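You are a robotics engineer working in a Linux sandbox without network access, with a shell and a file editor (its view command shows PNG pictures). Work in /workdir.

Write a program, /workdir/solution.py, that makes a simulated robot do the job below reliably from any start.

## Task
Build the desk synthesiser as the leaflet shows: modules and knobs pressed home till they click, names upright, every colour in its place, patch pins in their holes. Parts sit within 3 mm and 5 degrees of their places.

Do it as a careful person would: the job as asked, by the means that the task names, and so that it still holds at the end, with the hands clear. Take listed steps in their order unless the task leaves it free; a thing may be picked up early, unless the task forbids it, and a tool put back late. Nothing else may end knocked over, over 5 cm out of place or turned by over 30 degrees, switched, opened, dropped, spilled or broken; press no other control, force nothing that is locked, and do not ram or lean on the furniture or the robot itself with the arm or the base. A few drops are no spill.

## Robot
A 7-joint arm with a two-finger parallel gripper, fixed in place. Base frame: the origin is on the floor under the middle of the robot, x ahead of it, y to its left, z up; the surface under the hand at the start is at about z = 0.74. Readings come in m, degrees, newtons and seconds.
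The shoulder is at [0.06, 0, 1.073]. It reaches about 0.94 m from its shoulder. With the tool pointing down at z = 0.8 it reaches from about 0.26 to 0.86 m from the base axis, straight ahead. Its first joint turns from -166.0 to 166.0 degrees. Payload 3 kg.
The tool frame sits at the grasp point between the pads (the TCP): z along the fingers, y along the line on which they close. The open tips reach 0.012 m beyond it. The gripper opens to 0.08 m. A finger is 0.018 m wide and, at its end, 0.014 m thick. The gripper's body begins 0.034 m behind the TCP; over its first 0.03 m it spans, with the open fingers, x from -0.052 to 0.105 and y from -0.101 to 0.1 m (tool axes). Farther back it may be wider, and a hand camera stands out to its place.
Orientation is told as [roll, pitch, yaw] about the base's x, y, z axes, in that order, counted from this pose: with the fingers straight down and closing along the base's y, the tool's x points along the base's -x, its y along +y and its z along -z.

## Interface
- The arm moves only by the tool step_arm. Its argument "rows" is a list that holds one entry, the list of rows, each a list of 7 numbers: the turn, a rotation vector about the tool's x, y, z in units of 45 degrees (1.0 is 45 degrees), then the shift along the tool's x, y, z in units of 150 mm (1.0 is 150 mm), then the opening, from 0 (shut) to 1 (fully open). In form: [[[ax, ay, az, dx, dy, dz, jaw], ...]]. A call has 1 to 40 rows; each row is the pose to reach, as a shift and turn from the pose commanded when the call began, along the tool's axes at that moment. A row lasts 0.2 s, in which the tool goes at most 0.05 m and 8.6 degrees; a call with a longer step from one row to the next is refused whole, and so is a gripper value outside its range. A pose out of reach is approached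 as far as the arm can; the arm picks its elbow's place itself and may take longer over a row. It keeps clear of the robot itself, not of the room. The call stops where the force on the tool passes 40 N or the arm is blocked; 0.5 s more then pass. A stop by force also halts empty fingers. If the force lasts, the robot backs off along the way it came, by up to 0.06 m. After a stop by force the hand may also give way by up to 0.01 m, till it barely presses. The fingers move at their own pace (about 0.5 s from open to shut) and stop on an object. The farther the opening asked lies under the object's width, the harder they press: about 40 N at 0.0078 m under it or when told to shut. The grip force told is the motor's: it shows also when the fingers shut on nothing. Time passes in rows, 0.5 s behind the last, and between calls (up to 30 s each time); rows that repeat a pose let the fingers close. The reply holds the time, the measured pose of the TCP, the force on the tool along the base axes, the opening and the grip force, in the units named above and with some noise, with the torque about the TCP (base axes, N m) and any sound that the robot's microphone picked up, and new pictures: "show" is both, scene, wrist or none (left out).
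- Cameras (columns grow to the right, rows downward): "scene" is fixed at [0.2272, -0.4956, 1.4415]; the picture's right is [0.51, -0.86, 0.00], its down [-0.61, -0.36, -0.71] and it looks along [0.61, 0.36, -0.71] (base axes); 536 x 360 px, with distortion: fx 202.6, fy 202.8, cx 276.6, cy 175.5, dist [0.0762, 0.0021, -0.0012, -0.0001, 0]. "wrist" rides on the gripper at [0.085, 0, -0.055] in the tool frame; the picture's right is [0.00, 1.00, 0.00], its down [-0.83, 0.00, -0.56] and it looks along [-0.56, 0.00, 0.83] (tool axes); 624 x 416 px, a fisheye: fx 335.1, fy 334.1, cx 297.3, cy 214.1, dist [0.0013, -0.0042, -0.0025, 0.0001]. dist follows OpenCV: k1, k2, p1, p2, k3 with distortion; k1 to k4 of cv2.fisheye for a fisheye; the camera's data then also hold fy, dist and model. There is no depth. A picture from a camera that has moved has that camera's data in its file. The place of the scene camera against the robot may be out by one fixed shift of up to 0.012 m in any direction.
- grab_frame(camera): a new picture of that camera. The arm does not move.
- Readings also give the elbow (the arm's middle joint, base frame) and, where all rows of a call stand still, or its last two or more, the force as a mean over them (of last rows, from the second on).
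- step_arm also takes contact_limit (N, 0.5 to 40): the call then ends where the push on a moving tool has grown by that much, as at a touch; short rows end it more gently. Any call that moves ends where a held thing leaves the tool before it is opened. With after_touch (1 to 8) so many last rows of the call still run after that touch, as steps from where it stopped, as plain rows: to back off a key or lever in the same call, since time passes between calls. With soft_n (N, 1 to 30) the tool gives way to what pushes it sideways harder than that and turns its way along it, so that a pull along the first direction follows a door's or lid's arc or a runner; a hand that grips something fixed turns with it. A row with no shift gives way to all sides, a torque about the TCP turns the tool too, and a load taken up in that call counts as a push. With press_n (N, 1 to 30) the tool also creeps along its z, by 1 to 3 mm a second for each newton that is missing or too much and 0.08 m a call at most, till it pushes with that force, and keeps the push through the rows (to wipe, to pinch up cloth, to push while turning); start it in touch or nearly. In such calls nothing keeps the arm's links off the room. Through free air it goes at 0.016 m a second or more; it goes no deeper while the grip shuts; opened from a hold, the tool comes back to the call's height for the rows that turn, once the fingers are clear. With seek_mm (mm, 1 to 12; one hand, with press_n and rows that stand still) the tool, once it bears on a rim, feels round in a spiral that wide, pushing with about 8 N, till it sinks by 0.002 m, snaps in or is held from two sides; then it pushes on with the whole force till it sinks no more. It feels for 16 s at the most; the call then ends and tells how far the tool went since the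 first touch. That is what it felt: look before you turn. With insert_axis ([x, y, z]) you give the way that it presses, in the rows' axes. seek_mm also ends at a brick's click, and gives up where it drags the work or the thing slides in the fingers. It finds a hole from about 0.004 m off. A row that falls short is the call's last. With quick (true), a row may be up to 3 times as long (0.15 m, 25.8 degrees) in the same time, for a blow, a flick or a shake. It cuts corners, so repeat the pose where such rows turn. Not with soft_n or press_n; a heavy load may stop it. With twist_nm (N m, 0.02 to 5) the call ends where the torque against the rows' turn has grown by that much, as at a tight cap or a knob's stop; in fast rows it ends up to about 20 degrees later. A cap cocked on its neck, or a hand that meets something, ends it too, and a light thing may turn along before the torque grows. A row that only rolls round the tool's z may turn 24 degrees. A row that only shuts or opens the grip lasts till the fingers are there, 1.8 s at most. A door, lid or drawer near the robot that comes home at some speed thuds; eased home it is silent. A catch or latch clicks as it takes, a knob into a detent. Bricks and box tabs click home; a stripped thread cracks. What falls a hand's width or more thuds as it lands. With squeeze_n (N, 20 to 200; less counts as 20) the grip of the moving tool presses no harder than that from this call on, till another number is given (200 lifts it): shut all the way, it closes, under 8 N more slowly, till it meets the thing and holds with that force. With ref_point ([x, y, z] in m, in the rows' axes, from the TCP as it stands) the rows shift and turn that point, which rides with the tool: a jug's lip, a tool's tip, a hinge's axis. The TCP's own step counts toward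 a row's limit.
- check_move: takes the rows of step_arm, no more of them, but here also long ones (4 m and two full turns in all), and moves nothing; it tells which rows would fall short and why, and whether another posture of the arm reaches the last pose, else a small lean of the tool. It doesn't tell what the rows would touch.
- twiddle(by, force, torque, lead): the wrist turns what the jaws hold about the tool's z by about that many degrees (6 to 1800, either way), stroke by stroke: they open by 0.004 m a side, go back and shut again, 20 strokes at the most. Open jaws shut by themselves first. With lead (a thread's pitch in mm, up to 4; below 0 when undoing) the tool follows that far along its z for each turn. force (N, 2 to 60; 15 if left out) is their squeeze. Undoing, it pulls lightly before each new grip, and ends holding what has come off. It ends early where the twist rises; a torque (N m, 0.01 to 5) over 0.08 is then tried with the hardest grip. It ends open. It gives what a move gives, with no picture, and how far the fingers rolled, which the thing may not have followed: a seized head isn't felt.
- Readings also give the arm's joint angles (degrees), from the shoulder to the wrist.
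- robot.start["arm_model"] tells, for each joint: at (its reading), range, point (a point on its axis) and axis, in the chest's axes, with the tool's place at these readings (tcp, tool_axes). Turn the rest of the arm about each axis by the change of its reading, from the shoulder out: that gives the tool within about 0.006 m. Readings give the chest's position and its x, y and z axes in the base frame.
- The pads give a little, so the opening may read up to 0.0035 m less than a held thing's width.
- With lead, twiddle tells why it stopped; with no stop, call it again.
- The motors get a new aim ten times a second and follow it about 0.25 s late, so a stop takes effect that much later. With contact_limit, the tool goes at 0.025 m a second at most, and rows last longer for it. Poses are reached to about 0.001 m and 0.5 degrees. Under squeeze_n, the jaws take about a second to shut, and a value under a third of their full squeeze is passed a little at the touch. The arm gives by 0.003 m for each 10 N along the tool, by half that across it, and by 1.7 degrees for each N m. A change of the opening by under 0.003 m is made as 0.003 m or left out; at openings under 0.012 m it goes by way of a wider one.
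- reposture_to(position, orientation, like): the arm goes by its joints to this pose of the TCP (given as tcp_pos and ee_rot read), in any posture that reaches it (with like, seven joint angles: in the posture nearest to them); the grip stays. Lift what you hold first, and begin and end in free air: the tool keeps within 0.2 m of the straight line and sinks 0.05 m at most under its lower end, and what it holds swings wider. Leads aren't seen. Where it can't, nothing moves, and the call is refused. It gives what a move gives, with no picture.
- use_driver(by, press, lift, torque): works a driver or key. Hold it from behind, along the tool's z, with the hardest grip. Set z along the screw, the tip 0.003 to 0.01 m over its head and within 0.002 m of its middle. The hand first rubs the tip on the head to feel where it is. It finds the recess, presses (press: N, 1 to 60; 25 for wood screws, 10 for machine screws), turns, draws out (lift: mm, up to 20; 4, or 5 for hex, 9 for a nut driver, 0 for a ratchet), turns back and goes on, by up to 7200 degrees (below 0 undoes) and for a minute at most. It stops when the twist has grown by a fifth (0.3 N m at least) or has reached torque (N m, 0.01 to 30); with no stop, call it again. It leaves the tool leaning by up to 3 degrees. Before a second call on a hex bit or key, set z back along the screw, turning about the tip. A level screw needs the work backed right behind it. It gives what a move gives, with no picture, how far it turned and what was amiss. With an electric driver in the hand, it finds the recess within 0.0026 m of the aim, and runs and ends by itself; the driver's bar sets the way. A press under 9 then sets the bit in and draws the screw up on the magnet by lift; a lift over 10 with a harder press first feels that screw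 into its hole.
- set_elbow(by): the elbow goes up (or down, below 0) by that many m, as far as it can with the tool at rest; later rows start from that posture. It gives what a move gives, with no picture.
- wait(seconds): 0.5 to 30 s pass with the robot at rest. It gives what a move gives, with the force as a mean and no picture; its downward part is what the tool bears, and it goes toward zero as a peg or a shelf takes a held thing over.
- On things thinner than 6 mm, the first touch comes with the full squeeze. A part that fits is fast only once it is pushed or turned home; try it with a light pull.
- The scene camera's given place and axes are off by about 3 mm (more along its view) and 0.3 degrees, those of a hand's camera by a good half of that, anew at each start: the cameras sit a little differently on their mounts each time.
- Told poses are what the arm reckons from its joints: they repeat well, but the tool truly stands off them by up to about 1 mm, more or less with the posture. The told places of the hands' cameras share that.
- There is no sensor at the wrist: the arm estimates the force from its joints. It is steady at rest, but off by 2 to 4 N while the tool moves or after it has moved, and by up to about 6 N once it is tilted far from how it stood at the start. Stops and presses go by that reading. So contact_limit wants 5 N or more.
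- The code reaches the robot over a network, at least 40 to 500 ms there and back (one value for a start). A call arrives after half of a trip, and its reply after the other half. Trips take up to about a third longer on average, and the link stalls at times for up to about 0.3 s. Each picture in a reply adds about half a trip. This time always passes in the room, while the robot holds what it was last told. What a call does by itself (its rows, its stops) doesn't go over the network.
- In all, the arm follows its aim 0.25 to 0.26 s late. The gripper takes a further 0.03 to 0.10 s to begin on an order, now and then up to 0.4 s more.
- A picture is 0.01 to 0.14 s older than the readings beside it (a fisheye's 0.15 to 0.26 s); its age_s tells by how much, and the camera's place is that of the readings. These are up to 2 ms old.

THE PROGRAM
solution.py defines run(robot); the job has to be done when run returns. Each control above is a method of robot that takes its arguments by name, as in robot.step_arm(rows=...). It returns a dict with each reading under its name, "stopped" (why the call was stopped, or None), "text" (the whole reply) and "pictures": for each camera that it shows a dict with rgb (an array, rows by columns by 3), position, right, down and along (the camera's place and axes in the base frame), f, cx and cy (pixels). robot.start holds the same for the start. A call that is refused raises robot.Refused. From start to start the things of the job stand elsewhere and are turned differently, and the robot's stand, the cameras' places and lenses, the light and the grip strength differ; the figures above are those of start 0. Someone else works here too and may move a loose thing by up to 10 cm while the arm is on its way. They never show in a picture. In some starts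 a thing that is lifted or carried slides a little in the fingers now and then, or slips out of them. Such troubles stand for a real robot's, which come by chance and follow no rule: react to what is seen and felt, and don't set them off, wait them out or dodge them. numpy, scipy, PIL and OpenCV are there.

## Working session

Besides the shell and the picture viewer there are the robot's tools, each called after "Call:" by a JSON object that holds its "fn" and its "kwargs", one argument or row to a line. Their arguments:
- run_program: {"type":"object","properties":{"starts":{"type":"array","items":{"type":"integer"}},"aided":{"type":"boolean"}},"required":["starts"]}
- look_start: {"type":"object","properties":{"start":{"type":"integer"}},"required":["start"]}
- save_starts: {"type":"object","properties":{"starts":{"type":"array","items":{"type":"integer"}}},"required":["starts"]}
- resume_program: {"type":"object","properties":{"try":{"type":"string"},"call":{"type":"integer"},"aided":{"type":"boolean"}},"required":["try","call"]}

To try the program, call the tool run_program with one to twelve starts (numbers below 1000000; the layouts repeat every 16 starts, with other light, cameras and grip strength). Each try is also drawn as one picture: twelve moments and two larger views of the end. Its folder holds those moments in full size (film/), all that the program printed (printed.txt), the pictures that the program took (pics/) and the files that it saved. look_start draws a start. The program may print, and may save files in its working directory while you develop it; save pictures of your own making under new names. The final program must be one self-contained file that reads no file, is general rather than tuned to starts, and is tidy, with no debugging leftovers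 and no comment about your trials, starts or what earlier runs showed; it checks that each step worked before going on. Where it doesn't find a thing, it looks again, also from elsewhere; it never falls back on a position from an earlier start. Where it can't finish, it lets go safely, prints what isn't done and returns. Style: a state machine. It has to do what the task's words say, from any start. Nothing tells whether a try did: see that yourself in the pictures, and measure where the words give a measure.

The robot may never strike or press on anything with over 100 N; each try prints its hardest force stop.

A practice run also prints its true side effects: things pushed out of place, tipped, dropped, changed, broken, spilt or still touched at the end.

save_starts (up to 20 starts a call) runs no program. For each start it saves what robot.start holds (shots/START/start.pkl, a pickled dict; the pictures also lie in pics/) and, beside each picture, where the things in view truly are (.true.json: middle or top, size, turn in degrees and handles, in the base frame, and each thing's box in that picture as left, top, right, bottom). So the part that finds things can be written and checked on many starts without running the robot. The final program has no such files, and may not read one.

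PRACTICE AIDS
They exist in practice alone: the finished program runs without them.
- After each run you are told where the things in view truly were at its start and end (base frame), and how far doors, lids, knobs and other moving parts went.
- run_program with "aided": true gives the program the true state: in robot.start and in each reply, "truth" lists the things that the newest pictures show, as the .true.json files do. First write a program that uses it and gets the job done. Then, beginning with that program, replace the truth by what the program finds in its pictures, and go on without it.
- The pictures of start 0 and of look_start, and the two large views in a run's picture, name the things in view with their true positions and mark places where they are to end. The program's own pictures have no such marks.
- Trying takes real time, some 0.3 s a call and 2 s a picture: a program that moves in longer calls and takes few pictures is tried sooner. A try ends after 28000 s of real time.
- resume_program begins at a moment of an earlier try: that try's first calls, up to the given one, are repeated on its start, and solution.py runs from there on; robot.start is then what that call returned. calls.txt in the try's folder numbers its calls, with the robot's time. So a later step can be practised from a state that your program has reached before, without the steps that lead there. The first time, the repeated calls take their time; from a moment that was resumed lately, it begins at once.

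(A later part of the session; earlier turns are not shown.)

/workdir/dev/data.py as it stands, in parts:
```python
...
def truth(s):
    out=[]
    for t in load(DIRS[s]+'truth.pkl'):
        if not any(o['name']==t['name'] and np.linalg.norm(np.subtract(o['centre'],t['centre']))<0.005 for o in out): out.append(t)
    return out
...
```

View /workdir/v/a.png

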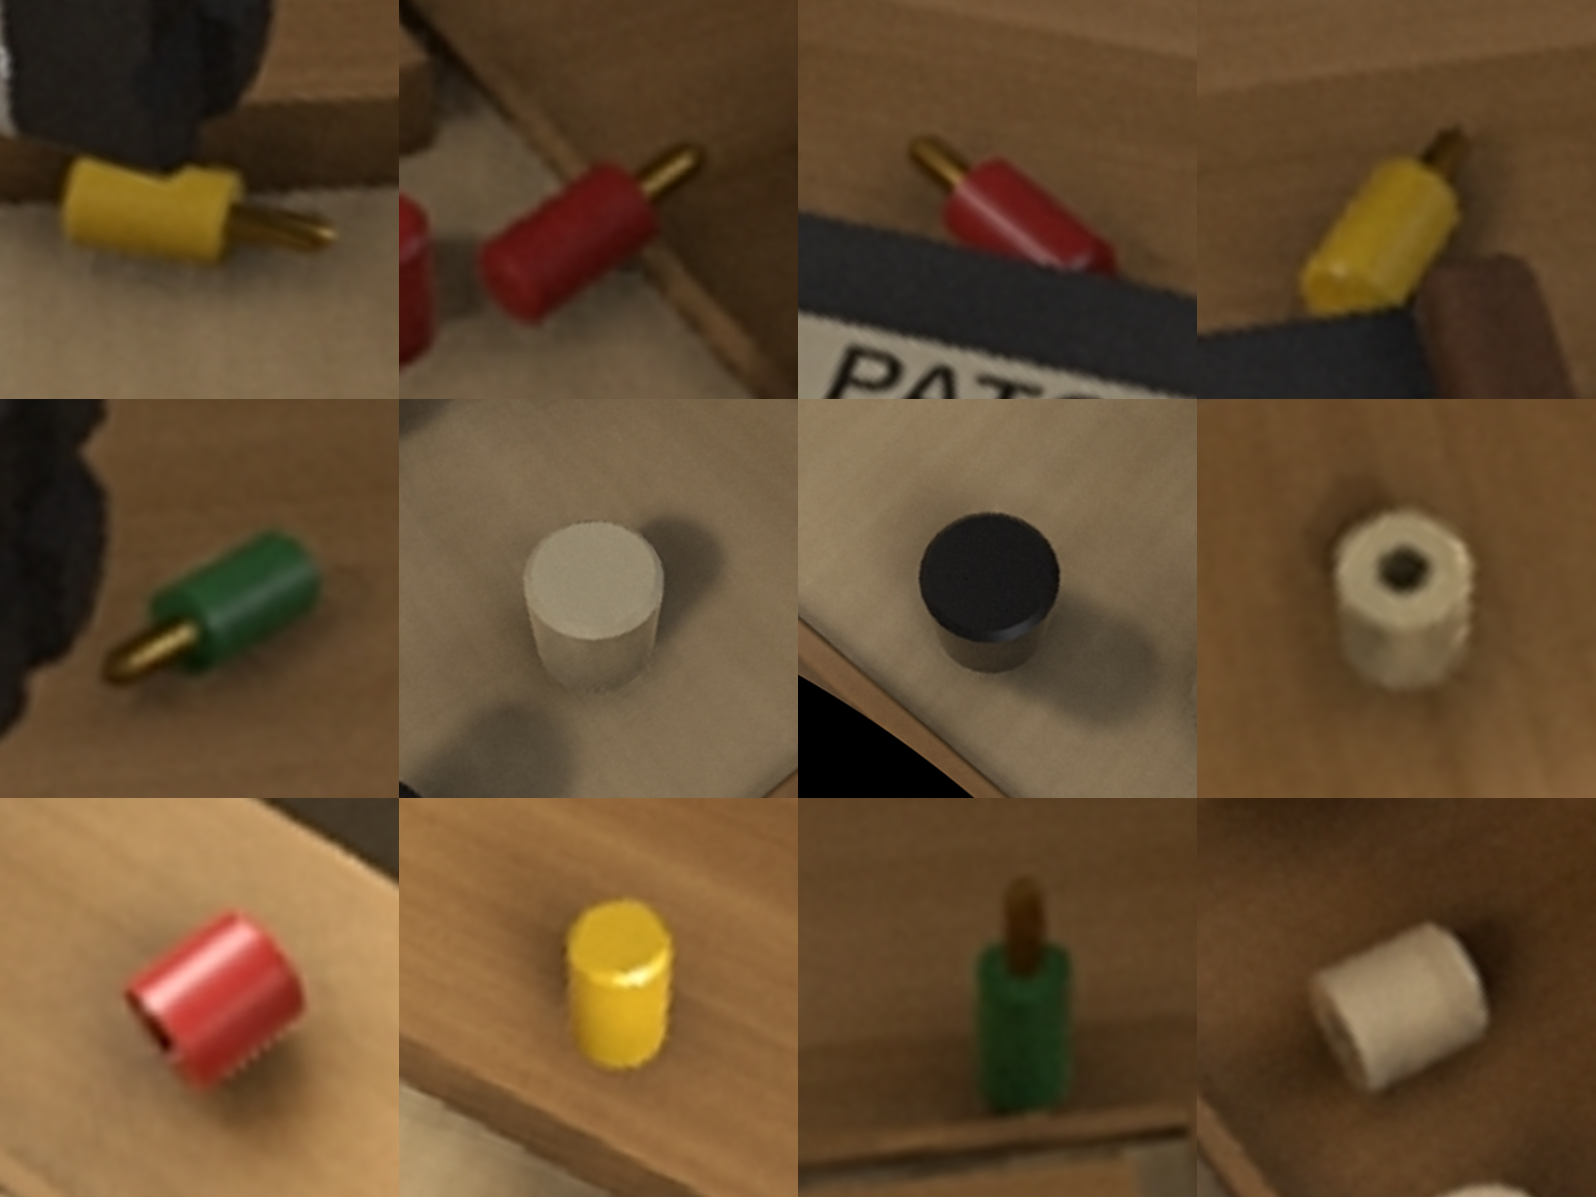

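View /workdir/v/b.png

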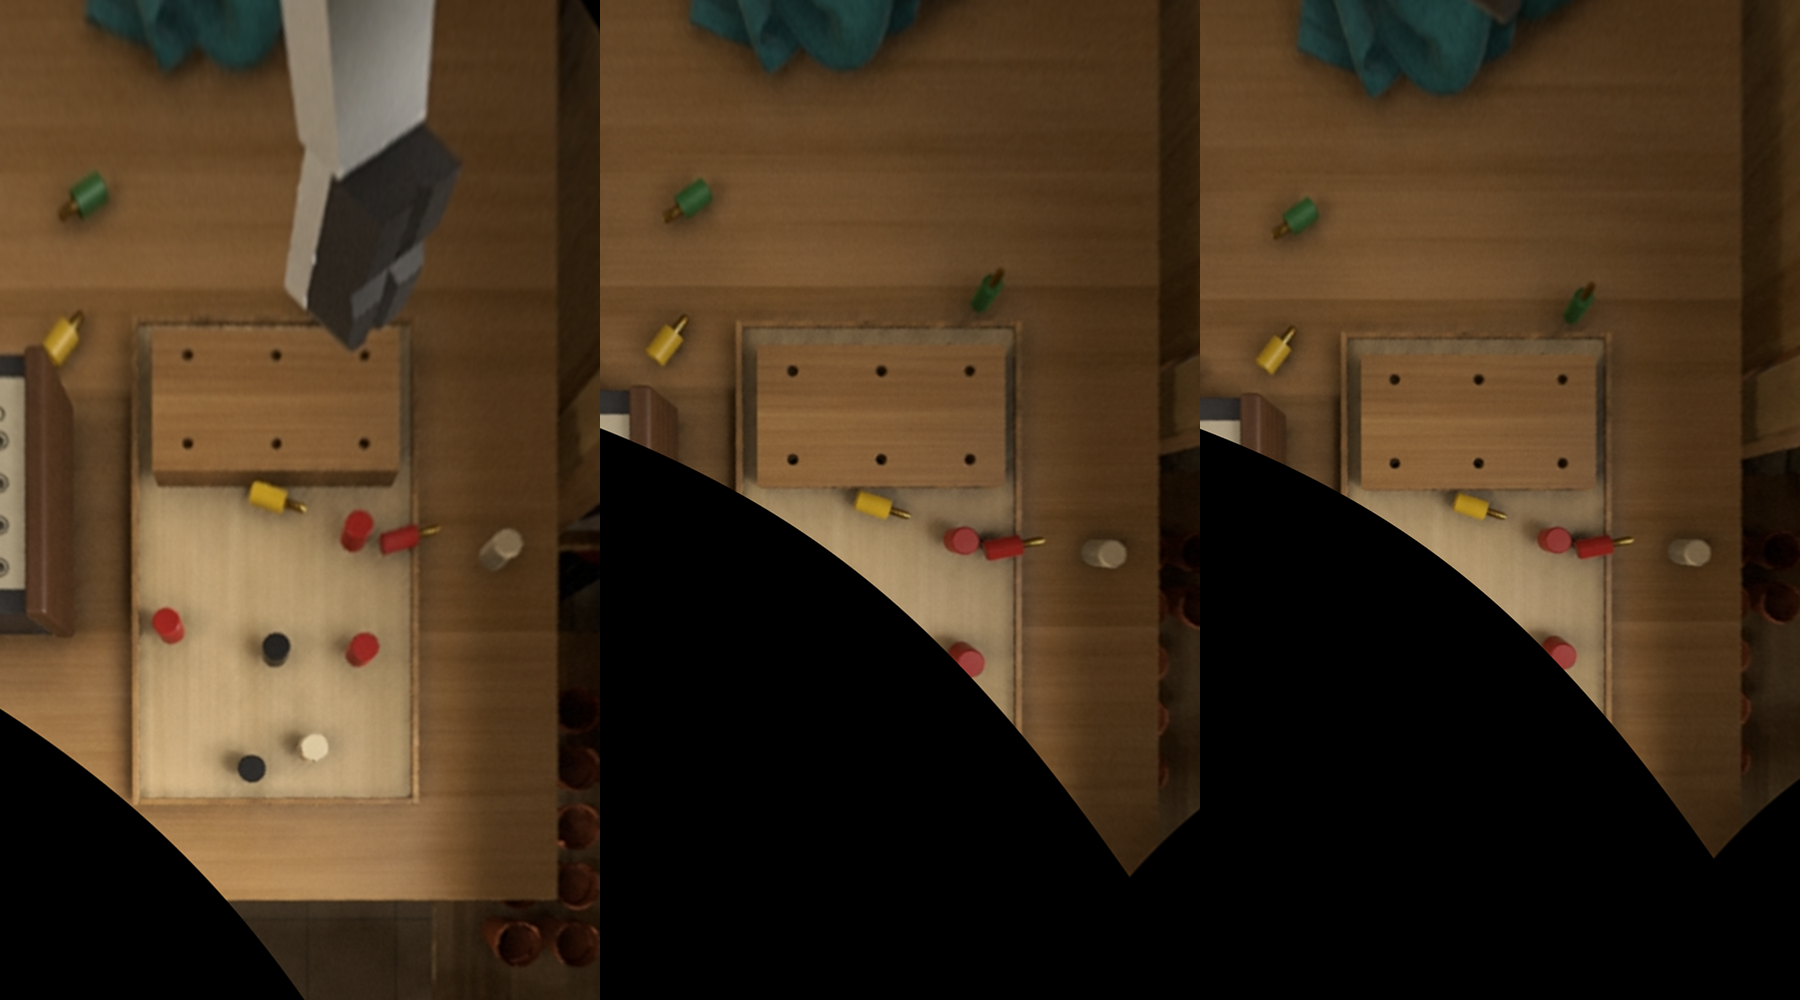

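```bash
cd /workdir && ls && ls dev runs && cat dev/lib0.py && cat dev/kin.py && cat dev/geo.py && cat dev/data.py
```

```text
dev
pics
runs
shots
solution.py
start0
v
dev:
cc005.pkl
data.py
geo.py
kin.py
lib0.py
m1.py
m2.py
t1.py

runs:
002_start1
003_start15
004_start0
004_start15
004_start9
005_start15
006_start15
007_start16
007_start17
007_start18
007_start19
007_start20
007_start21
007_start22
007_start23
008_start24
008_start25
008_start26
008_start27
008_start28
008_start29
008_start30
008_start31
import numpy as np, cv2, pickle, math
from scipy.spatial.transform import Rotation as Rot
R0 = np.diag([-1., 1., -1.])
def rot_of(rpy): return Rot.from_euler('xyz', rpy, degrees=True).as_matrix() @ R0
def rpy_of(R): return Rot.from_matrix(R @ R0).as_euler('xyz', degrees=True)
def Rz(a): return Rot.from_euler('z', a, degrees=True).as_matrix()
def Ry(a): return Rot.from_euler('y', a, degrees=True).as_matrix()
def Rx(a): return Rot.from_euler('x', a, degrees=True).as_matrix()
def tool(yaw, tilt=0): return Rz(yaw) @ Ry(tilt) @ R0
CAM = np.array([0.085, 0, -0.055]); ALONG = np.array([-0.562, 0, 0.827])
class Arm:
    def __init__(s, robot):
        s.r = robot; s.last = robot.start; s.sync(); s.jaw = min(1., s.last['grip_width'] / 0.08); s.n = 0
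    def sync(s):
        s.p = np.array(s.last['tcp_pos'], float); s.R = rot_of(s.last['ee_rot'])
    def rows(s, path, jaw, step=0.045, turn=8.):
        out = []; p, R = s.p, s.R
        for (q, S) in path:
            rv = Rot.from_matrix(R.T @ S).as_rotvec()
            n = max(1, int(math.ceil(max(np.linalg.norm(q - p) / step, np.degrees(np.linalg.norm(rv)) / turn))))
            for i in range(1, n + 1):
                out.append((p + (q - p) * i / n, R @ Rot.from_rotvec(rv * i / n).as_matrix()))
            p, R = q, S
        return out
    def enc(s, poses, jaw):
        return [[list(map(float, np.r_[Rot.from_matrix(s.R.T @ S).as_rotvec() / (np.pi / 4), s.R.T @ (q - s.p) / 0.15, jaw])) for q, S in poses]]
    def go(s, p=None, R=None, jaw=None, step=0.045, turn=8., show='none', hold=0, **kw):
        p = s.p if p is None else np.array(p, float); R = s.R if R is None else R
        if jaw is not None: s.jaw = jaw
        poses = s.rows([(p, R)], s.jaw, step, turn) + [(p, R)] * hold
        while poses:
            part, poses = poses[:40], poses[40:]
            s.last = s.r.step_arm(rows=s.enc(part, s.jaw), show='none' if poses else show, **kw)
            s.p, s.R = part[-1]
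            if s.last['stopped'] or 'out of reach' in s.last['text']:
                s.sync(); break
        return s.last
    def shot(s, name, cam='wrist'):
        r = s.r.grab_frame(camera=cam)
        pickle.dump({k: v for k, v in r.items()}, open(f'{name}.pkl', 'wb'))
        return r
    def look(s, target, yaw, tilt, dist):
        R = tool(yaw, tilt)
        p = np.array(target) - R @ ALONG * dist - R @ CAM
        return s.go(p, R, hold=2)
def brief(r):
    return {k: r.get(k) for k in ('clock', 'tcp_pos', 'ee_rot', 'wrist_force', 'grip_width', 'finger_force', 'joint angles', 'stopped')}

def snap(a, name):
    pickle.dump({k: v for k, v in a.last.items()}, open(f'{name}.pkl', 'wb'))
def look(a, name, target, yaw, tilt, dist):
    R = tool(yaw, tilt)
    a.go(np.array(target) - R @ ALONG * dist - R @ CAM, R, hold=2, show='wrist')
    snap(a, name)
def say(a, tag=''):
    r = a.last
    extra = [l for l in r['text'].split('\n') if l.split(':')[0] not in ('clock','tcp_pos','ee_rot','wrist_force','moment','grip_width','finger_force','joint angles','elbow','chest position','chest axes','mean force',"joints allow a turn about the tool's z of")]
    print(tag, r['clock'], r['tcp_pos'], r['ee_rot'], 'F', r['wrist_force'], 'w', r['grip_width'], r['finger_force'], r['stopped'], extra)
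def unit(v): return v/np.linalg.norm(v,axis=-1,keepdims=True)
class Kinematics:
    """The arm as seven turns about the axes given in the arm model."""

    def __init__(self, start):
        m = start['arm_model']
        origin, axes = np.array(start['chest position']), np.array(start['chest axes']).T
        self.zero = np.radians(m['at'])
        self.limits = np.radians(m['range'])
        self.points = origin + np.array(m['point']) @ axes.T
        self.axes = unit(np.array(m['axis']) @ axes.T)
        self.tcp = origin + axes @ np.array(m['tcp'])
        self.tool = Rot.from_matrix(axes @ np.array(m['tool_axes']).T).as_matrix()
        self.shoulder = self.points[0]
        self.cross = np.array([np.cross(np.eye(3), a) for a in self.axes])

    def forward(self, q):
        """Tool place, tool axes, joint points and joint axes for a batch of postures."""
        n = len(q)
        R, t = np.tile(np.eye(3), (n, 1, 1)), np.zeros((n, 3))
        points, axes = np.empty((n, 7, 3)), np.empty((n, 7, 3))
        for i, K in enumerate(self.cross):
            points[:, i], axes[:, i] = R @ self.points[i] + t, R @ self.axes[i]
            a = (q[:, i] - self.zero[i])[:, None, None]
            R = R @ (np.eye(3) + np.sin(a) * K + (1 - np.cos(a)) * (K @ K))
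            t = points[:, i] - R @ self.points[i]
        return R @ self.tcp + t, R @ self.tool, points, axes

    def solve(self, p, R, q, steps=25, clip=True):
        """Damped least squares from the postures q; gives the postures and their misses in m."""
        q = q.copy()
        for step in range(steps + 1):
            at, now, points, axes = self.forward(q)
            turn = Rot.from_matrix(R @ now.transpose(0, 2, 1)).as_rotvec()
            miss = np.concatenate([p - at, 0.25 * turn], 1)
            size = np.linalg.norm(miss, axis=1)
            if step == steps or size.max() < 1e-4:
                return q, size
            J = np.concatenate([np.cross(axes, at[:, None] - points), 0.25 * axes], 2)
            JJ = J.transpose(0, 2, 1) @ J + (1e-4 + 0.1 * size ** 2)[:, None, None] * np.eye(6)
            q += (J @ np.linalg.solve(JJ, miss[..., None]))[..., 0]
            if clip:
                q = np.clip(q, self.limits[:, 0], self.limits[:, 1])
def ik(K, p, R):
    d = p - K.shoulder; az = math.degrees(math.atan2(d[1], d[0]))
    seeds = np.radians([[az, 25, 0, 110, 0, 45, j7] for j7 in (-170, -100, -45, 10, 80)])
    q, e = K.solve(np.tile(p, (5, 1)), np.tile(R, (5, 1, 1)), seeds, 40)
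    m = np.minimum(q - K.limits[:, 0], K.limits[:, 1] - q).min(1) - 100 * e - 0.3 * np.abs(q[:, 2])
    return np.degrees(q[m.argmax()]), e[m.argmax()]
def hop(a, p, R):
    if not hasattr(a, 'K'): a.K = Kinematics(a.r.start)
    p = np.array(p, float); q, e = ik(a.K, p, R)
    try:
        a.last = a.r.reposture_to(position=[float(x) for x in p], orientation=[float(x) for x in rpy_of(R)], like=[float(x) for x in q])
        a.p, a.R = p, R
    except a.r.Refused as x:
        print('refused', x)
    return q
_say = say
def say(a, tag=''):
    r = a.last
    extra = [l[:150] for l in r['text'].split('\n') if l.split(':')[0] not in ('clock','tcp_pos','ee_rot','wrist_force','moment','grip_width','finger_force','joint angles','elbow','chest position','chest axes','mean force',"joints allow a turn about the tool's z of")]
    extra = [l[:45] if 'changed by as much' in l else l for l in extra]
    print(tag, r['clock'], r['tcp_pos'], r['ee_rot'], 'F', r['wrist_force'], 'w', r['grip_width'], r['finger_force'], extra)
class Kinematics:
    """The arm as seven turns about the axes given in the arm model."""

    def __init__(self, start):
        m = start['arm_model']
        origin, axes = np.array(start['chest position']), np.array(start['chest axes']).T
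        self.zero = np.radians(m['at'])
        self.limits = np.radians(m['range'])
        self.points = origin + np.array(m['point']) @ axes.T
        self.axes = unit(np.array(m['axis']) @ axes.T)
        self.tcp = origin + axes @ np.array(m['tcp'])
        self.tool = Rot.from_matrix(axes @ np.array(m['tool_axes']).T).as_matrix()
        self.shoulder = self.points[0]
        self.cross = np.array([np.cross(np.eye(3), a) for a in self.axes])

    def forward(self, q):
        """Tool place, tool axes, joint points and joint axes for a batch of postures."""
        n = len(q)
        R, t = np.tile(np.eye(3), (n, 1, 1)), np.zeros((n, 3))
        points, axes = np.empty((n, 7, 3)), np.empty((n, 7, 3))
        for i, K in enumerate(self.cross):
            points[:, i], axes[:, i] = R @ self.points[i] + t, R @ self.axes[i]
            a = (q[:, i] - self.zero[i])[:, None, None]
            R = R @ (np.eye(3) + np.sin(a) * K + (1 - np.cos(a)) * (K @ K))
            t = points[:, i] - R @ self.points[i]
        return R @ self.tcp + t, R @ self.tool, points, axes

    def solve(self, p, R, q, steps=25, clip=True):
        """Damped least squares from the postures q; gives the postures and their misses in m."""
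        q = q.copy()
        for step in range(steps + 1):
            at, now, points, axes = self.forward(q)
            turn = Rot.from_matrix(R @ now.transpose(0, 2, 1)).as_rotvec()
            miss = np.concatenate([p - at, 0.25 * turn], 1)
            size = np.linalg.norm(miss, axis=1)
            if step == steps or size.max() < 1e-4:
                return q, size
            J = np.concatenate([np.cross(axes, at[:, None] - points), 0.25 * axes], 2)
            JJ = J.transpose(0, 2, 1) @ J + (1e-4 + 0.1 * size ** 2)[:, None, None] * np.eye(6)
            q += (J @ np.linalg.solve(JJ, miss[..., None]))[..., 0]
            if clip:
                q = np.clip(q, self.limits[:, 0], self.limits[:, 1])
import numpy as np, cv2, pickle
def project(c, P):
    P = np.asarray(P, float); d = P - c['position']
    x, y, z = d @ c['right'], d @ c['down'], d @ c['along']
    k = c['dist']
    if c['model'] == 'fisheye':
        r = np.hypot(x, y) + 1e-12; t = np.arctan2(r, z); t2 = t*t
        s = t * (1 + t2*(k[0] + t2*(k[1] + t2*(k[2] + t2*k[3])))) / r
        u, v = x*s, y*s
    else:
        x, y = x/z, y/z; r2 = x*x + y*y; g = 1 + r2*(k[0] + r2*(k[1] + r2*k[4]))
        u = x*g + 2*k[2]*x*y + k[3]*(r2 + 2*x*x); v = y*g + k[2]*(r2 + 2*y*y) + 2*k[3]*x*y
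    return np.stack([c['f']*u + c['cx'], c['fy']*v + c['cy']], -1)
def ray(c, uv):
    uv = np.asarray(uv, float)
    u, v = (uv[..., 0] - c['cx'])/c['f'], (uv[..., 1] - c['cy'])/c['fy']; k = c['dist']
    if c['model'] == 'fisheye':
        r = np.hypot(u, v) + 1e-12; t = r.copy()
        for _ in range(6):
            t2 = t*t; t = r / (1 + t2*(k[0] + t2*(k[1] + t2*(k[2] + t2*k[3]))))
        x, y, z = u/r*np.sin(t), v/r*np.sin(t), np.cos(t)
    else:
        x, y = u.copy(), v.copy()
        for _ in range(10):
            r2 = x*x + y*y; g = 1 + r2*(k[0] + r2*(k[1] + r2*k[4]))
            x, y = (u - 2*k[2]*x*y - k[3]*(r2 + 2*x*x))/g, (v - k[2]*(r2 + 2*y*y) - 2*k[3]*x*y)/g
        z = np.ones_like(x)
    d = x[..., None]*c['right'] + y[..., None]*c['down'] + z[..., None]*c['along']
    return d / np.linalg.norm(d, axis=-1, keepdims=True)
def on_plane(c, uv, z):
    d = ray(c, uv); return c['position'] + d * ((z - c['position'][2]) / d[..., 2])[..., None]
def triang(obs):
    A = np.zeros((3, 3)); b = np.zeros(3)
    for c, uv in obs:
        d = ray(c, np.array([uv]))[0]; M = np.eye(3) - np.outer(d, d); A += M; b += M @ c['position']
    return np.linalg.solve(A, b)
def ortho(c, o, ex, ey, w, h, res, interp=cv2.INTER_CUBIC):
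    """picture of the plane about o: ex to the right, ey up"""
    nx, ny = int(w/res), int(h/res)
    X, Y = np.meshgrid((np.arange(nx) - (nx-1)/2)*res, -(np.arange(ny) - (ny-1)/2)*res)
    P = np.asarray(o) + X[..., None]*np.asarray(ex) + Y[..., None]*np.asarray(ey)
    uv = project(c, P).astype(np.float32)
    return cv2.remap(c['rgb'], uv[..., 0], uv[..., 1], interp)
def load(p): return pickle.load(open(p, 'rb'))
def save(p, rgb): cv2.imwrite(p, np.ascontiguousarray(rgb[..., ::-1]))
import glob,os
from geo import *
from scipy.spatial.transform import Rotation as Rot
DIRS={int(d.split('start')[1])-16:d+'/' for d in glob.glob('/workdir/runs/00[78]_start*')}
def pic(s,n):
    f=DIRS[s]+n+'.pkl'
    return load(f)['pictures']['wrist'] if os.path.exists(f) else None
def truth(s):
    out=[]
    for t in load(DIRS[s]+'truth.pkl'):
        if not any(o['name']==t['name'] and np.linalg.norm(np.subtract(o['centre'],t['centre']))<0.005 for o in out): out.append(t)
    return out
def desk(s):
    o=[t for t in truth(s) if t['name']=='oscillator module'][0]
    a=np.radians(o['yaw']+90); return np.r_[o['centre'][:2],0],np.array([np.cos(a),np.sin(a),0]),np.array([-np.sin(a),np.cos(a),0])
```

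View /workdir/start0/pics/000_wrist.png

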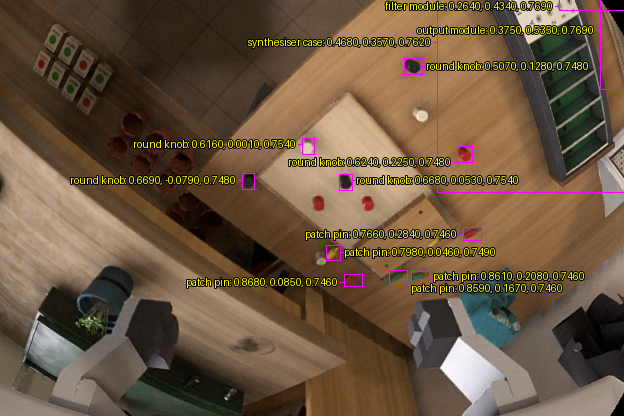

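View /workdir/start0/pics/000_scene.png

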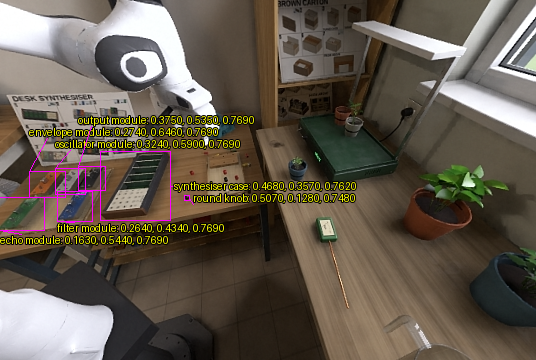

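```bash
cd /workdir/dev && cat m2.py && cat ../solution.py | tail -60 && python -c "
from data import *
for s in range(16):
    T=truth(s)
    c=[t for t in T if 'case' in t['name']][0]
    print(s,'case',np.round(c['centre'][:2],2),round(c['yaw']), ' pins', [(round(np.hypot(t['centre'][0]-.06,t['centre'][1]),2), int(round(t['centre'][2]*1000))) for t in T if 'pin' in t['name']], 'knobs', [(round(np.hypot(t['centre'][0]-.06,t['centre'][1]),2), int(round(t['centre'][2]*1000))) for t in T if 'knob' in t['name']])
print(T[0])
"
```

```text
from geo import *
from scipy.optimize import least_squares
from scipy.spatial.transform import Rotation as Rot
D='../runs/005_start15/'
names=[f'cal{i}' for i in range(11)]
C={n:load(D+n+'.pkl')['pictures']['wrist'] for n in names+[f'bay{i}' for i in range(4)]+[f'mod{i}' for i in range(6)]}
ex,ey=np.array([0,-1.,0]),np.array([1.,0,0]); O=np.array([0.64,-0.135,0.78])
res=0.00025
yy,xx=np.mgrid[-28:29,-28:29]*res*1000; rr=np.hypot(xx,yy)
tpl=np.ones_like(rr); tpl[rr<2.5]=0.1; tpl[(rr>4.1)&(rr<5.1)]=0.3; tpl=cv2.GaussianBlur(tpl.astype(np.float32),(0,0),1.8)
obs=[]
for n in names:
    for i in range(4):
        for j in range(4):
            P=O+ex*(0.087+0.022*i)+ey*(0.022-0.022*j)
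            im=ortho(C[n],P,ex,ey,0.02626,0.02626,res).astype(np.float32).mean(2)
            m=cv2.matchTemplate(im,tpl,cv2.TM_CCOEFF_NORMED); _,s,_,(x,y)=cv2.minMaxLoc(m)
            if s<0.75 or not(0<x<m.shape[1]-1 and 0<y<m.shape[0]-1): continue
            dx=(m[y,x-1]-m[y,x+1])/(2*(m[y,x-1]-2*m[y,x]+m[y,x+1])); dy=(m[y-1,x]-m[y+1,x])/(2*(m[y-1,x]-2*m[y,x]+m[y+1,x]))
            c=(m.shape[0]-1)/2
            obs.append((n,i,j,project(C[n],P+ex*(x+dx-c)*res-ey*(y+dy-c)*res)))
print(len(obs))
def fix(c,d):
    A=np.array([c['right'],c['down'],c['along']]).T; B=A@Rot.from_rotvec(d[3:6]).as_matrix()
    k=1+(d[6] if len(d)>6 else 0)
    return dict(c,position=c['position']+A@d[:3],right=B[:,0],down=B[:,1],along=B[:,2],f=c['f']*k,fy=c['fy']*k)
def f(x,usef):
    d=x[:7].copy(); d[6]*=usef
    cs={n:fix(C[n],d) for n in names}; a=x[10]; e1=ex*np.cos(a)+ey*np.sin(a); e2=ey*np.cos(a)-ex*np.sin(a)
    return np.concatenate([project(cs[n],O+ex*x[7]+ey*x[8]+[0,0,x[9]]+e1*x[11]*i-e2*x[11]*j)-uv for n,i,j,uv in obs])
for usef in (1,0):
    r=least_squares(f,np.r_[np.zeros(7),.087,.022,0,0,.022],args=(usef,),x_scale=1e-3)
    print(np.round(r.x*1000,2),r.fun.std())
e=r.fun.reshape(-1,2)
for n in names:
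    k=[o[0]==n for o in obs]; print(n,sum(k),e[k].mean(0).round(2),e[k].std(0).round(2))
d=r.x[:6]
CC={n:fix(c,d) for n,c in C.items()}; pickle.dump(CC,open('cc005.pkl','wb'))
np.set_printoptions(suppress=True)
def g(x,usef): return f(np.r_[x,0.022],usef)
for usef in (1,0):
    r=least_squares(g,np.r_[np.zeros(7),.087,.022,0,0],args=(usef,),x_scale=1e-3)
    print(np.round(r.x*1000,2),r.fun.std())
d=r.x[:6]
CC={n:fix(c,d) for n,c in C.items()}; pickle.dump(CC,open('cc005.pkl','wb'))
a=r.x[10]; e1=ex*np.cos(a)+ey*np.sin(a); e2=ey*np.cos(a)-ex*np.sin(a)
def grid(im,res,step=0.01):
    im=im.copy(); h,w=im.shape[:2]
    for k in range(-30,31):
        x=int(round((w-1)/2+k*step/res)); y=int(round((h-1)/2+k*step/res))
        if 0<=x<w: im[::6,x]=(255,0,255) if k%5 else (0,255,255)
        if 0<=y<h: im[y,::6]=(255,0,255) if k%5 else (0,255,255)
    return im
save('../v/a.png',np.vstack([grid(ortho(CC[n],O+[0,0,r.x[9]],e1,e2,0.38,0.15,0.0002),0.0002) for n in ['bay0','bay2']]))
save('../v/b.png',np.hstack([grid(ortho(CC[f'mod{i}'],[0.54,0.12,0.774],ex,ey,0.06,0.14,0.0002),0.0002) for i in range(6)]))
            if step == steps or size.max() < 1e-4:
                return q, size
            J = np.concatenate([np.cross(axes, at[:, None] - points), 0.25 * axes], 2)
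            JJ = J.transpose(0, 2, 1) @ J + (1e-4 + 0.1 * size ** 2)[:, None, None] * np.eye(6)
            q += (J @ np.linalg.solve(JJ, miss[..., None]))[..., 0]
            if clip:
                q = np.clip(q, self.limits[:, 0], self.limits[:, 1])
def ik(K, p, R):
    d = p - K.shoulder; az = math.degrees(math.atan2(d[1], d[0]))
    seeds = np.radians([[az, 25, 0, 110, 0, 45, j7] for j7 in (-170, -100, -45, 10, 80)])
    q, e = K.solve(np.tile(p, (5, 1)), np.tile(R, (5, 1, 1)), seeds, 40)
    m = np.minimum(q - K.limits[:, 0], K.limits[:, 1] - q).min(1) - 100 * e - 0.3 * np.abs(q[:, 2])
    return np.degrees(q[m.argmax()]), e[m.argmax()]
def hop(a, p, R):
    if not hasattr(a, 'K'): a.K = Kinematics(a.r.start)
    p = np.array(p, float); q, e = ik(a.K, p, R)
    try:
        a.last = a.r.reposture_to(position=[float(x) for x in p], orientation=[float(x) for x in rpy_of(R)], like=[float(x) for x in q])
        a.p, a.R = p, R
    except a.r.Refused as x:
        print('refused', x)
    return q
_say = say
def say(a, tag=''):
    r = a.last
    extra = [l[:150] for l in r['text'].split('\n') if l.split(':')[0] not in ('clock','tcp_pos','ee_rot','wrist_force','moment','grip_width','finger_force','joint angles','elbow','chest position','chest axes','mean force',"joints allow a turn about the tool's z of")]
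    extra = [l[:45] if 'changed by as much' in l else l for l in extra]
    print(tag, r['clock'], r['tcp_pos'], r['ee_rot'], 'F', r['wrist_force'], 'w', r['grip_width'], r['finger_force'], extra)

def view(a, name, target, ryaw, tilt, dist):
    if not hasattr(a, 'K'): a.K = Kinematics(a.r.start)
    target = np.array(target); az = math.degrees(math.atan2(target[1], target[0] - 0.06))
    for t in (tilt, tilt - 10, tilt - 20, tilt - 30):
        R = tool(az + ryaw, t); p = target - R @ ALONG * dist - R @ CAM
        q, e = ik(a.K, p, R)
        if e < 1e-3 and q[3] > 40: break
    else:
        print('skip', name); return
    hop(a, p, R); a.go(show='wrist'); snap(a, name)
    for t in a.last['truth']: a.T[(t['name'], tuple(t['centre']))] = t
def run(robot):
    a = Arm(robot); a.T = {}
    for i, az in enumerate([-45, -10, 25, 60]):
        d = np.array([math.cos(math.radians(az)), math.sin(math.radians(az)), 0])
        view(a, f'over{i}', np.array([0.06, 0, 0.74]) + 0.68 * d, 0, 15, 0.52)
    T = {t['name']: t for t in a.T.values()}
    o = T['oscillator module']; yaw = o['yaw'] + 90
    F = Rz(yaw); O = np.array(o['centre']); O[2] = 0
    P = O + F @ np.array([0.195, -0.17, 0.775])
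    view(a, 'leaf', P, 0, -10, 0.24)
    view(a, 'mod0', O + F @ np.array([-0.0, 0, 0.77]), 0, 15, 0.28)
    view(a, 'mod1', O + F @ np.array([-0.14, 0, 0.77]), 0, 15, 0.28)
    c = T['synthesiser case']; P = np.array(c['centre']) + Rz(c['yaw']) @ np.array([0.11, -0.01, 0.019])
    for i, (y, t, d) in enumerate([(0, 20, 0.26), (-70, 0, 0.18), (70, 10, 0.2), (170, 10, 0.2)]):
        view(a, f'cal{i}', P, y, t, d)
    for i, (x, y) in enumerate([(-0.12, -0.5), (0.08, -0.5), (0.08, -0.7), (-0.12, -0.7)]):
        view(a, f'sur{i}', O + F @ np.array([x, y, 0.745]), 0, 10, 0.3)
    view(a, 'sur4', O + F @ np.array([0.02, -0.66, 0.745]), 40, 0, 0.2)
    view(a, 'sur5', O + F @ np.array([0.05, -0.55, 0.745]), -30, 0, 0.19)
    pickle.dump(list(a.T.values()), open('truth.pkl', 'wb'))
0 case [0.47 0.36] -142  pins [(np.float64(0.76), 746), (np.float64(0.81), 746), (np.float64(0.74), 749), (np.float64(0.74), 752), (np.float64(0.82), 746), (np.float64(0.83), 746)] knobs [(np.float64(0.61), 748), (np.float64(0.61), 754), (np.float64(0.56), 754), (np.float64(0.46), 748)]
1 case [0.52 0.48] -46  pins [(np.float64(0.71), 752), (np.float64(0.73), 752), (np.float64(0.6), 754), (np.float64(0.71), 752), (np.float64(0.79), 746), (np.float64(0.85), 746)] knobs [(np.float64(0.52), 748), (np.float64(0.63), 754), (np.float64(0.87), 748), (np.float64(0.57), 748), (np.float64(0.65), 754), (np.float64(0.8), 748), (np.float64(0.62), 748), (np.float64(0.68), 754)]
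2 case [0.44 0.3 ] -122  pins [(np.float64(0.73), 746), (np.float64(0.75), 746), (np.float64(0.7), 746), (np.float64(0.73), 746), (np.float64(0.76), 753), (np.float64(0.66), 755)] knobs [(np.float64(0.5), 754), (np.float64(0.53), 748), (np.float64(0.59), 754), (np.float64(0.61), 754), (np.float64(0.41), 748), (np.float64(0.57), 754), (np.float64(0.67), 754), (np.float64(0.61), 754), (np.float64(0.61), 750), (np.float64(0.61), 754)]
3 case [0.5  0.36] 134  pins [(np.float64(0.74), 754), (np.float64(0.73), 746), (np.float64(0.65), 752), (np.float64(0.75), 746), (np.float64(0.74), 764), (np.float64(0.8), 746)] knobs [(np.float64(0.48), 748), (np.float64(0.8), 748), (np.float64(0.56), 754), (np.float64(0.52), 748)]
4 case [0.49 0.37] -44  pins [(np.float64(0.72), 752), (np.float64(0.73), 746), (np.float64(0.69), 752), (np.float64(0.79), 746), (np.float64(0.82), 752), (np.float64(0.75), 756)] knobs [(np.float64(0.62), 754), (np.float64(0.62), 754), (np.float64(0.62), 754), (np.float64(0.48), 748)]
5 case [0.48 0.35] 69  pins [(np.float64(0.74), 746), (np.float64(0.8), 746), (np.float64(0.75), 746), (np.float64(0.69), 746), (np.float64(0.64), 752), (np.float64(0.8), 746)] knobs [(np.float64(0.45), 748), (np.float64(0.6), 754), (np.float64(0.65), 748), (np.float64(0.56), 748), (np.float64(0.63), 754), (np.float64(0.72), 748), (np.float64(0.66), 754), (np.float64(0.55), 748), (np.float64(0.65), 750)]
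6 case [0.44 0.31] -46  pins [(np.float64(0.7), 746), (np.float64(0.73), 746), (np.float64(0.66), 746), (np.float64(0.66), 754), (np.float64(0.76), 746), (np.float64(0.64), 746)] knobs [(np.float64(0.56), 754), (np.float64(0.54), 754), (np.float64(0.47), 748), (np.float64(0.4), 748)]
7 case [0.31 0.43] 51  pins [(np.float64(0.59), 752), (np.float64(0.6), 746), (np.float64(0.61), 756), (np.float64(0.63), 746), (np.float64(0.65), 764), (np.float64(0.58), 746)] knobs [(np.float64(0.4), 754), (np.float64(0.47), 754), (np.float64(0.69), 748), (np.float64(0.45), 748)]
8 case [0.48 0.4 ] -102  pins [(np.float64(0.77), 746), (np.float64(0.69), 752), (np.float64(0.72), 752), (np.float64(0.73), 746), (np.float64(0.79), 764), (np.float64(0.78), 746)] knobs [(np.float64(0.63), 754), (np.float64(0.64), 754), (np.float64(0.59), 748), (np.float64(0.59), 754), (np.float64(0.58), 754)]
9 case [ 0.68 -0.07] 8  pins [(np.float64(0.86), 746), (np.float64(0.77), 764), (np.float64(0.76), 746), (np.float64(0.84), 746), (np.float64(0.67), 752), (np.float64(0.81), 752)] knobs [(np.float64(0.59), 748), (np.float64(0.67), 754), (np.float64(0.63), 754), (np.float64(0.52), 748), (np.float64(0.69), 748), (np.float64(0.58), 754), (np.float64(0.73), 754), (np.float64(0.69), 750)]
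10 case [0.44 0.34] -50  pins [(np.float64(0.77), 746), (np.float64(0.65), 752), (np.float64(0.67), 746), (np.float64(0.72), 746), (np.float64(0.7), 764), (np.float64(0.68), 746)] knobs [(np.float64(0.45), 748), (np.float64(0.54), 754), (np.float64(0.54), 754), (np.float64(0.4), 748)]
11 case [0.58 0.38] 52  pins [(np.float64(0.78), 746), (np.float64(0.81), 752), (np.float64(0.79), 752), (np.float64(0.75), 746), (np.float64(0.75), 752), (np.float64(0.77), 746)] knobs [(np.float64(0.67), 748), (np.float64(0.72), 754), (np.float64(0.71), 754), (np.float64(0.77), 754), (np.float64(0.57), 748), (np.float64(0.75), 754), (np.float64(0.82), 748), (np.float64(0.76), 750)]
12 case [0.52 0.4 ] -46  pins [(np.float64(0.78), 746), (np.float64(0.77), 756), (np.float64(0.72), 764), (np.float64(0.81), 746), (np.float64(0.82), 752), (np.float64(0.81), 746)] knobs [(np.float64(0.54), 748), (np.float64(0.62), 754), (np.float64(0.61), 754), (np.float64(0.61), 748), (np.float64(0.58), 754)]
13 case [0.56 0.35] -44  pins [(np.float64(0.85), 746), (np.float64(0.79), 750), (np.float64(0.74), 764), (np.float64(0.77), 746), (np.float64(0.63), 752), (np.float64(0.84), 746)] knobs [(np.float64(0.63), 754), (np.float64(0.65), 754), (np.float64(0.86), 748), (np.float64(0.55), 748), (np.float64(0.68), 754), (np.float64(0.73), 754)]
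14 case [0.53 0.34] -132  pins [(np.float64(0.8), 746), (np.float64(0.78), 746), (np.float64(0.83), 746), (np.float64(0.71), 746), (np.float64(0.75), 746), (np.float64(0.82), 746)] knobs [(np.float64(0.63), 748), (np.float64(0.68), 754), (np.float64(0.66), 754), (np.float64(0.55), 748), (np.float64(0.66), 748), (np.float64(0.68), 754), (np.float64(0.75), 754), (np.float64(0.72), 750), (np.float64(0.86), 748)]
15 case [ 0.64 -0.14] -90  pins [(np.float64(0.72), 746), (np.float64(0.76), 754), (np.float64(0.73), 752), (np.float64(0.76), 746), (np.float64(0.87), 756), (np.float64(0.83), 746)] knobs [(np.float64(0.64), 754), (np.float64(0.66), 754), (np.float64(0.64), 754), (np.float64(0.5), 748)]
{'name': 'synthesiser case', 'centre': [0.64, -0.135, 0.762], 'size': [0.36, 0.14, 0.044], 'yaw': -90.0, 'tilt': 0, 'foot_top_z': [0.74, 0.784]}
```

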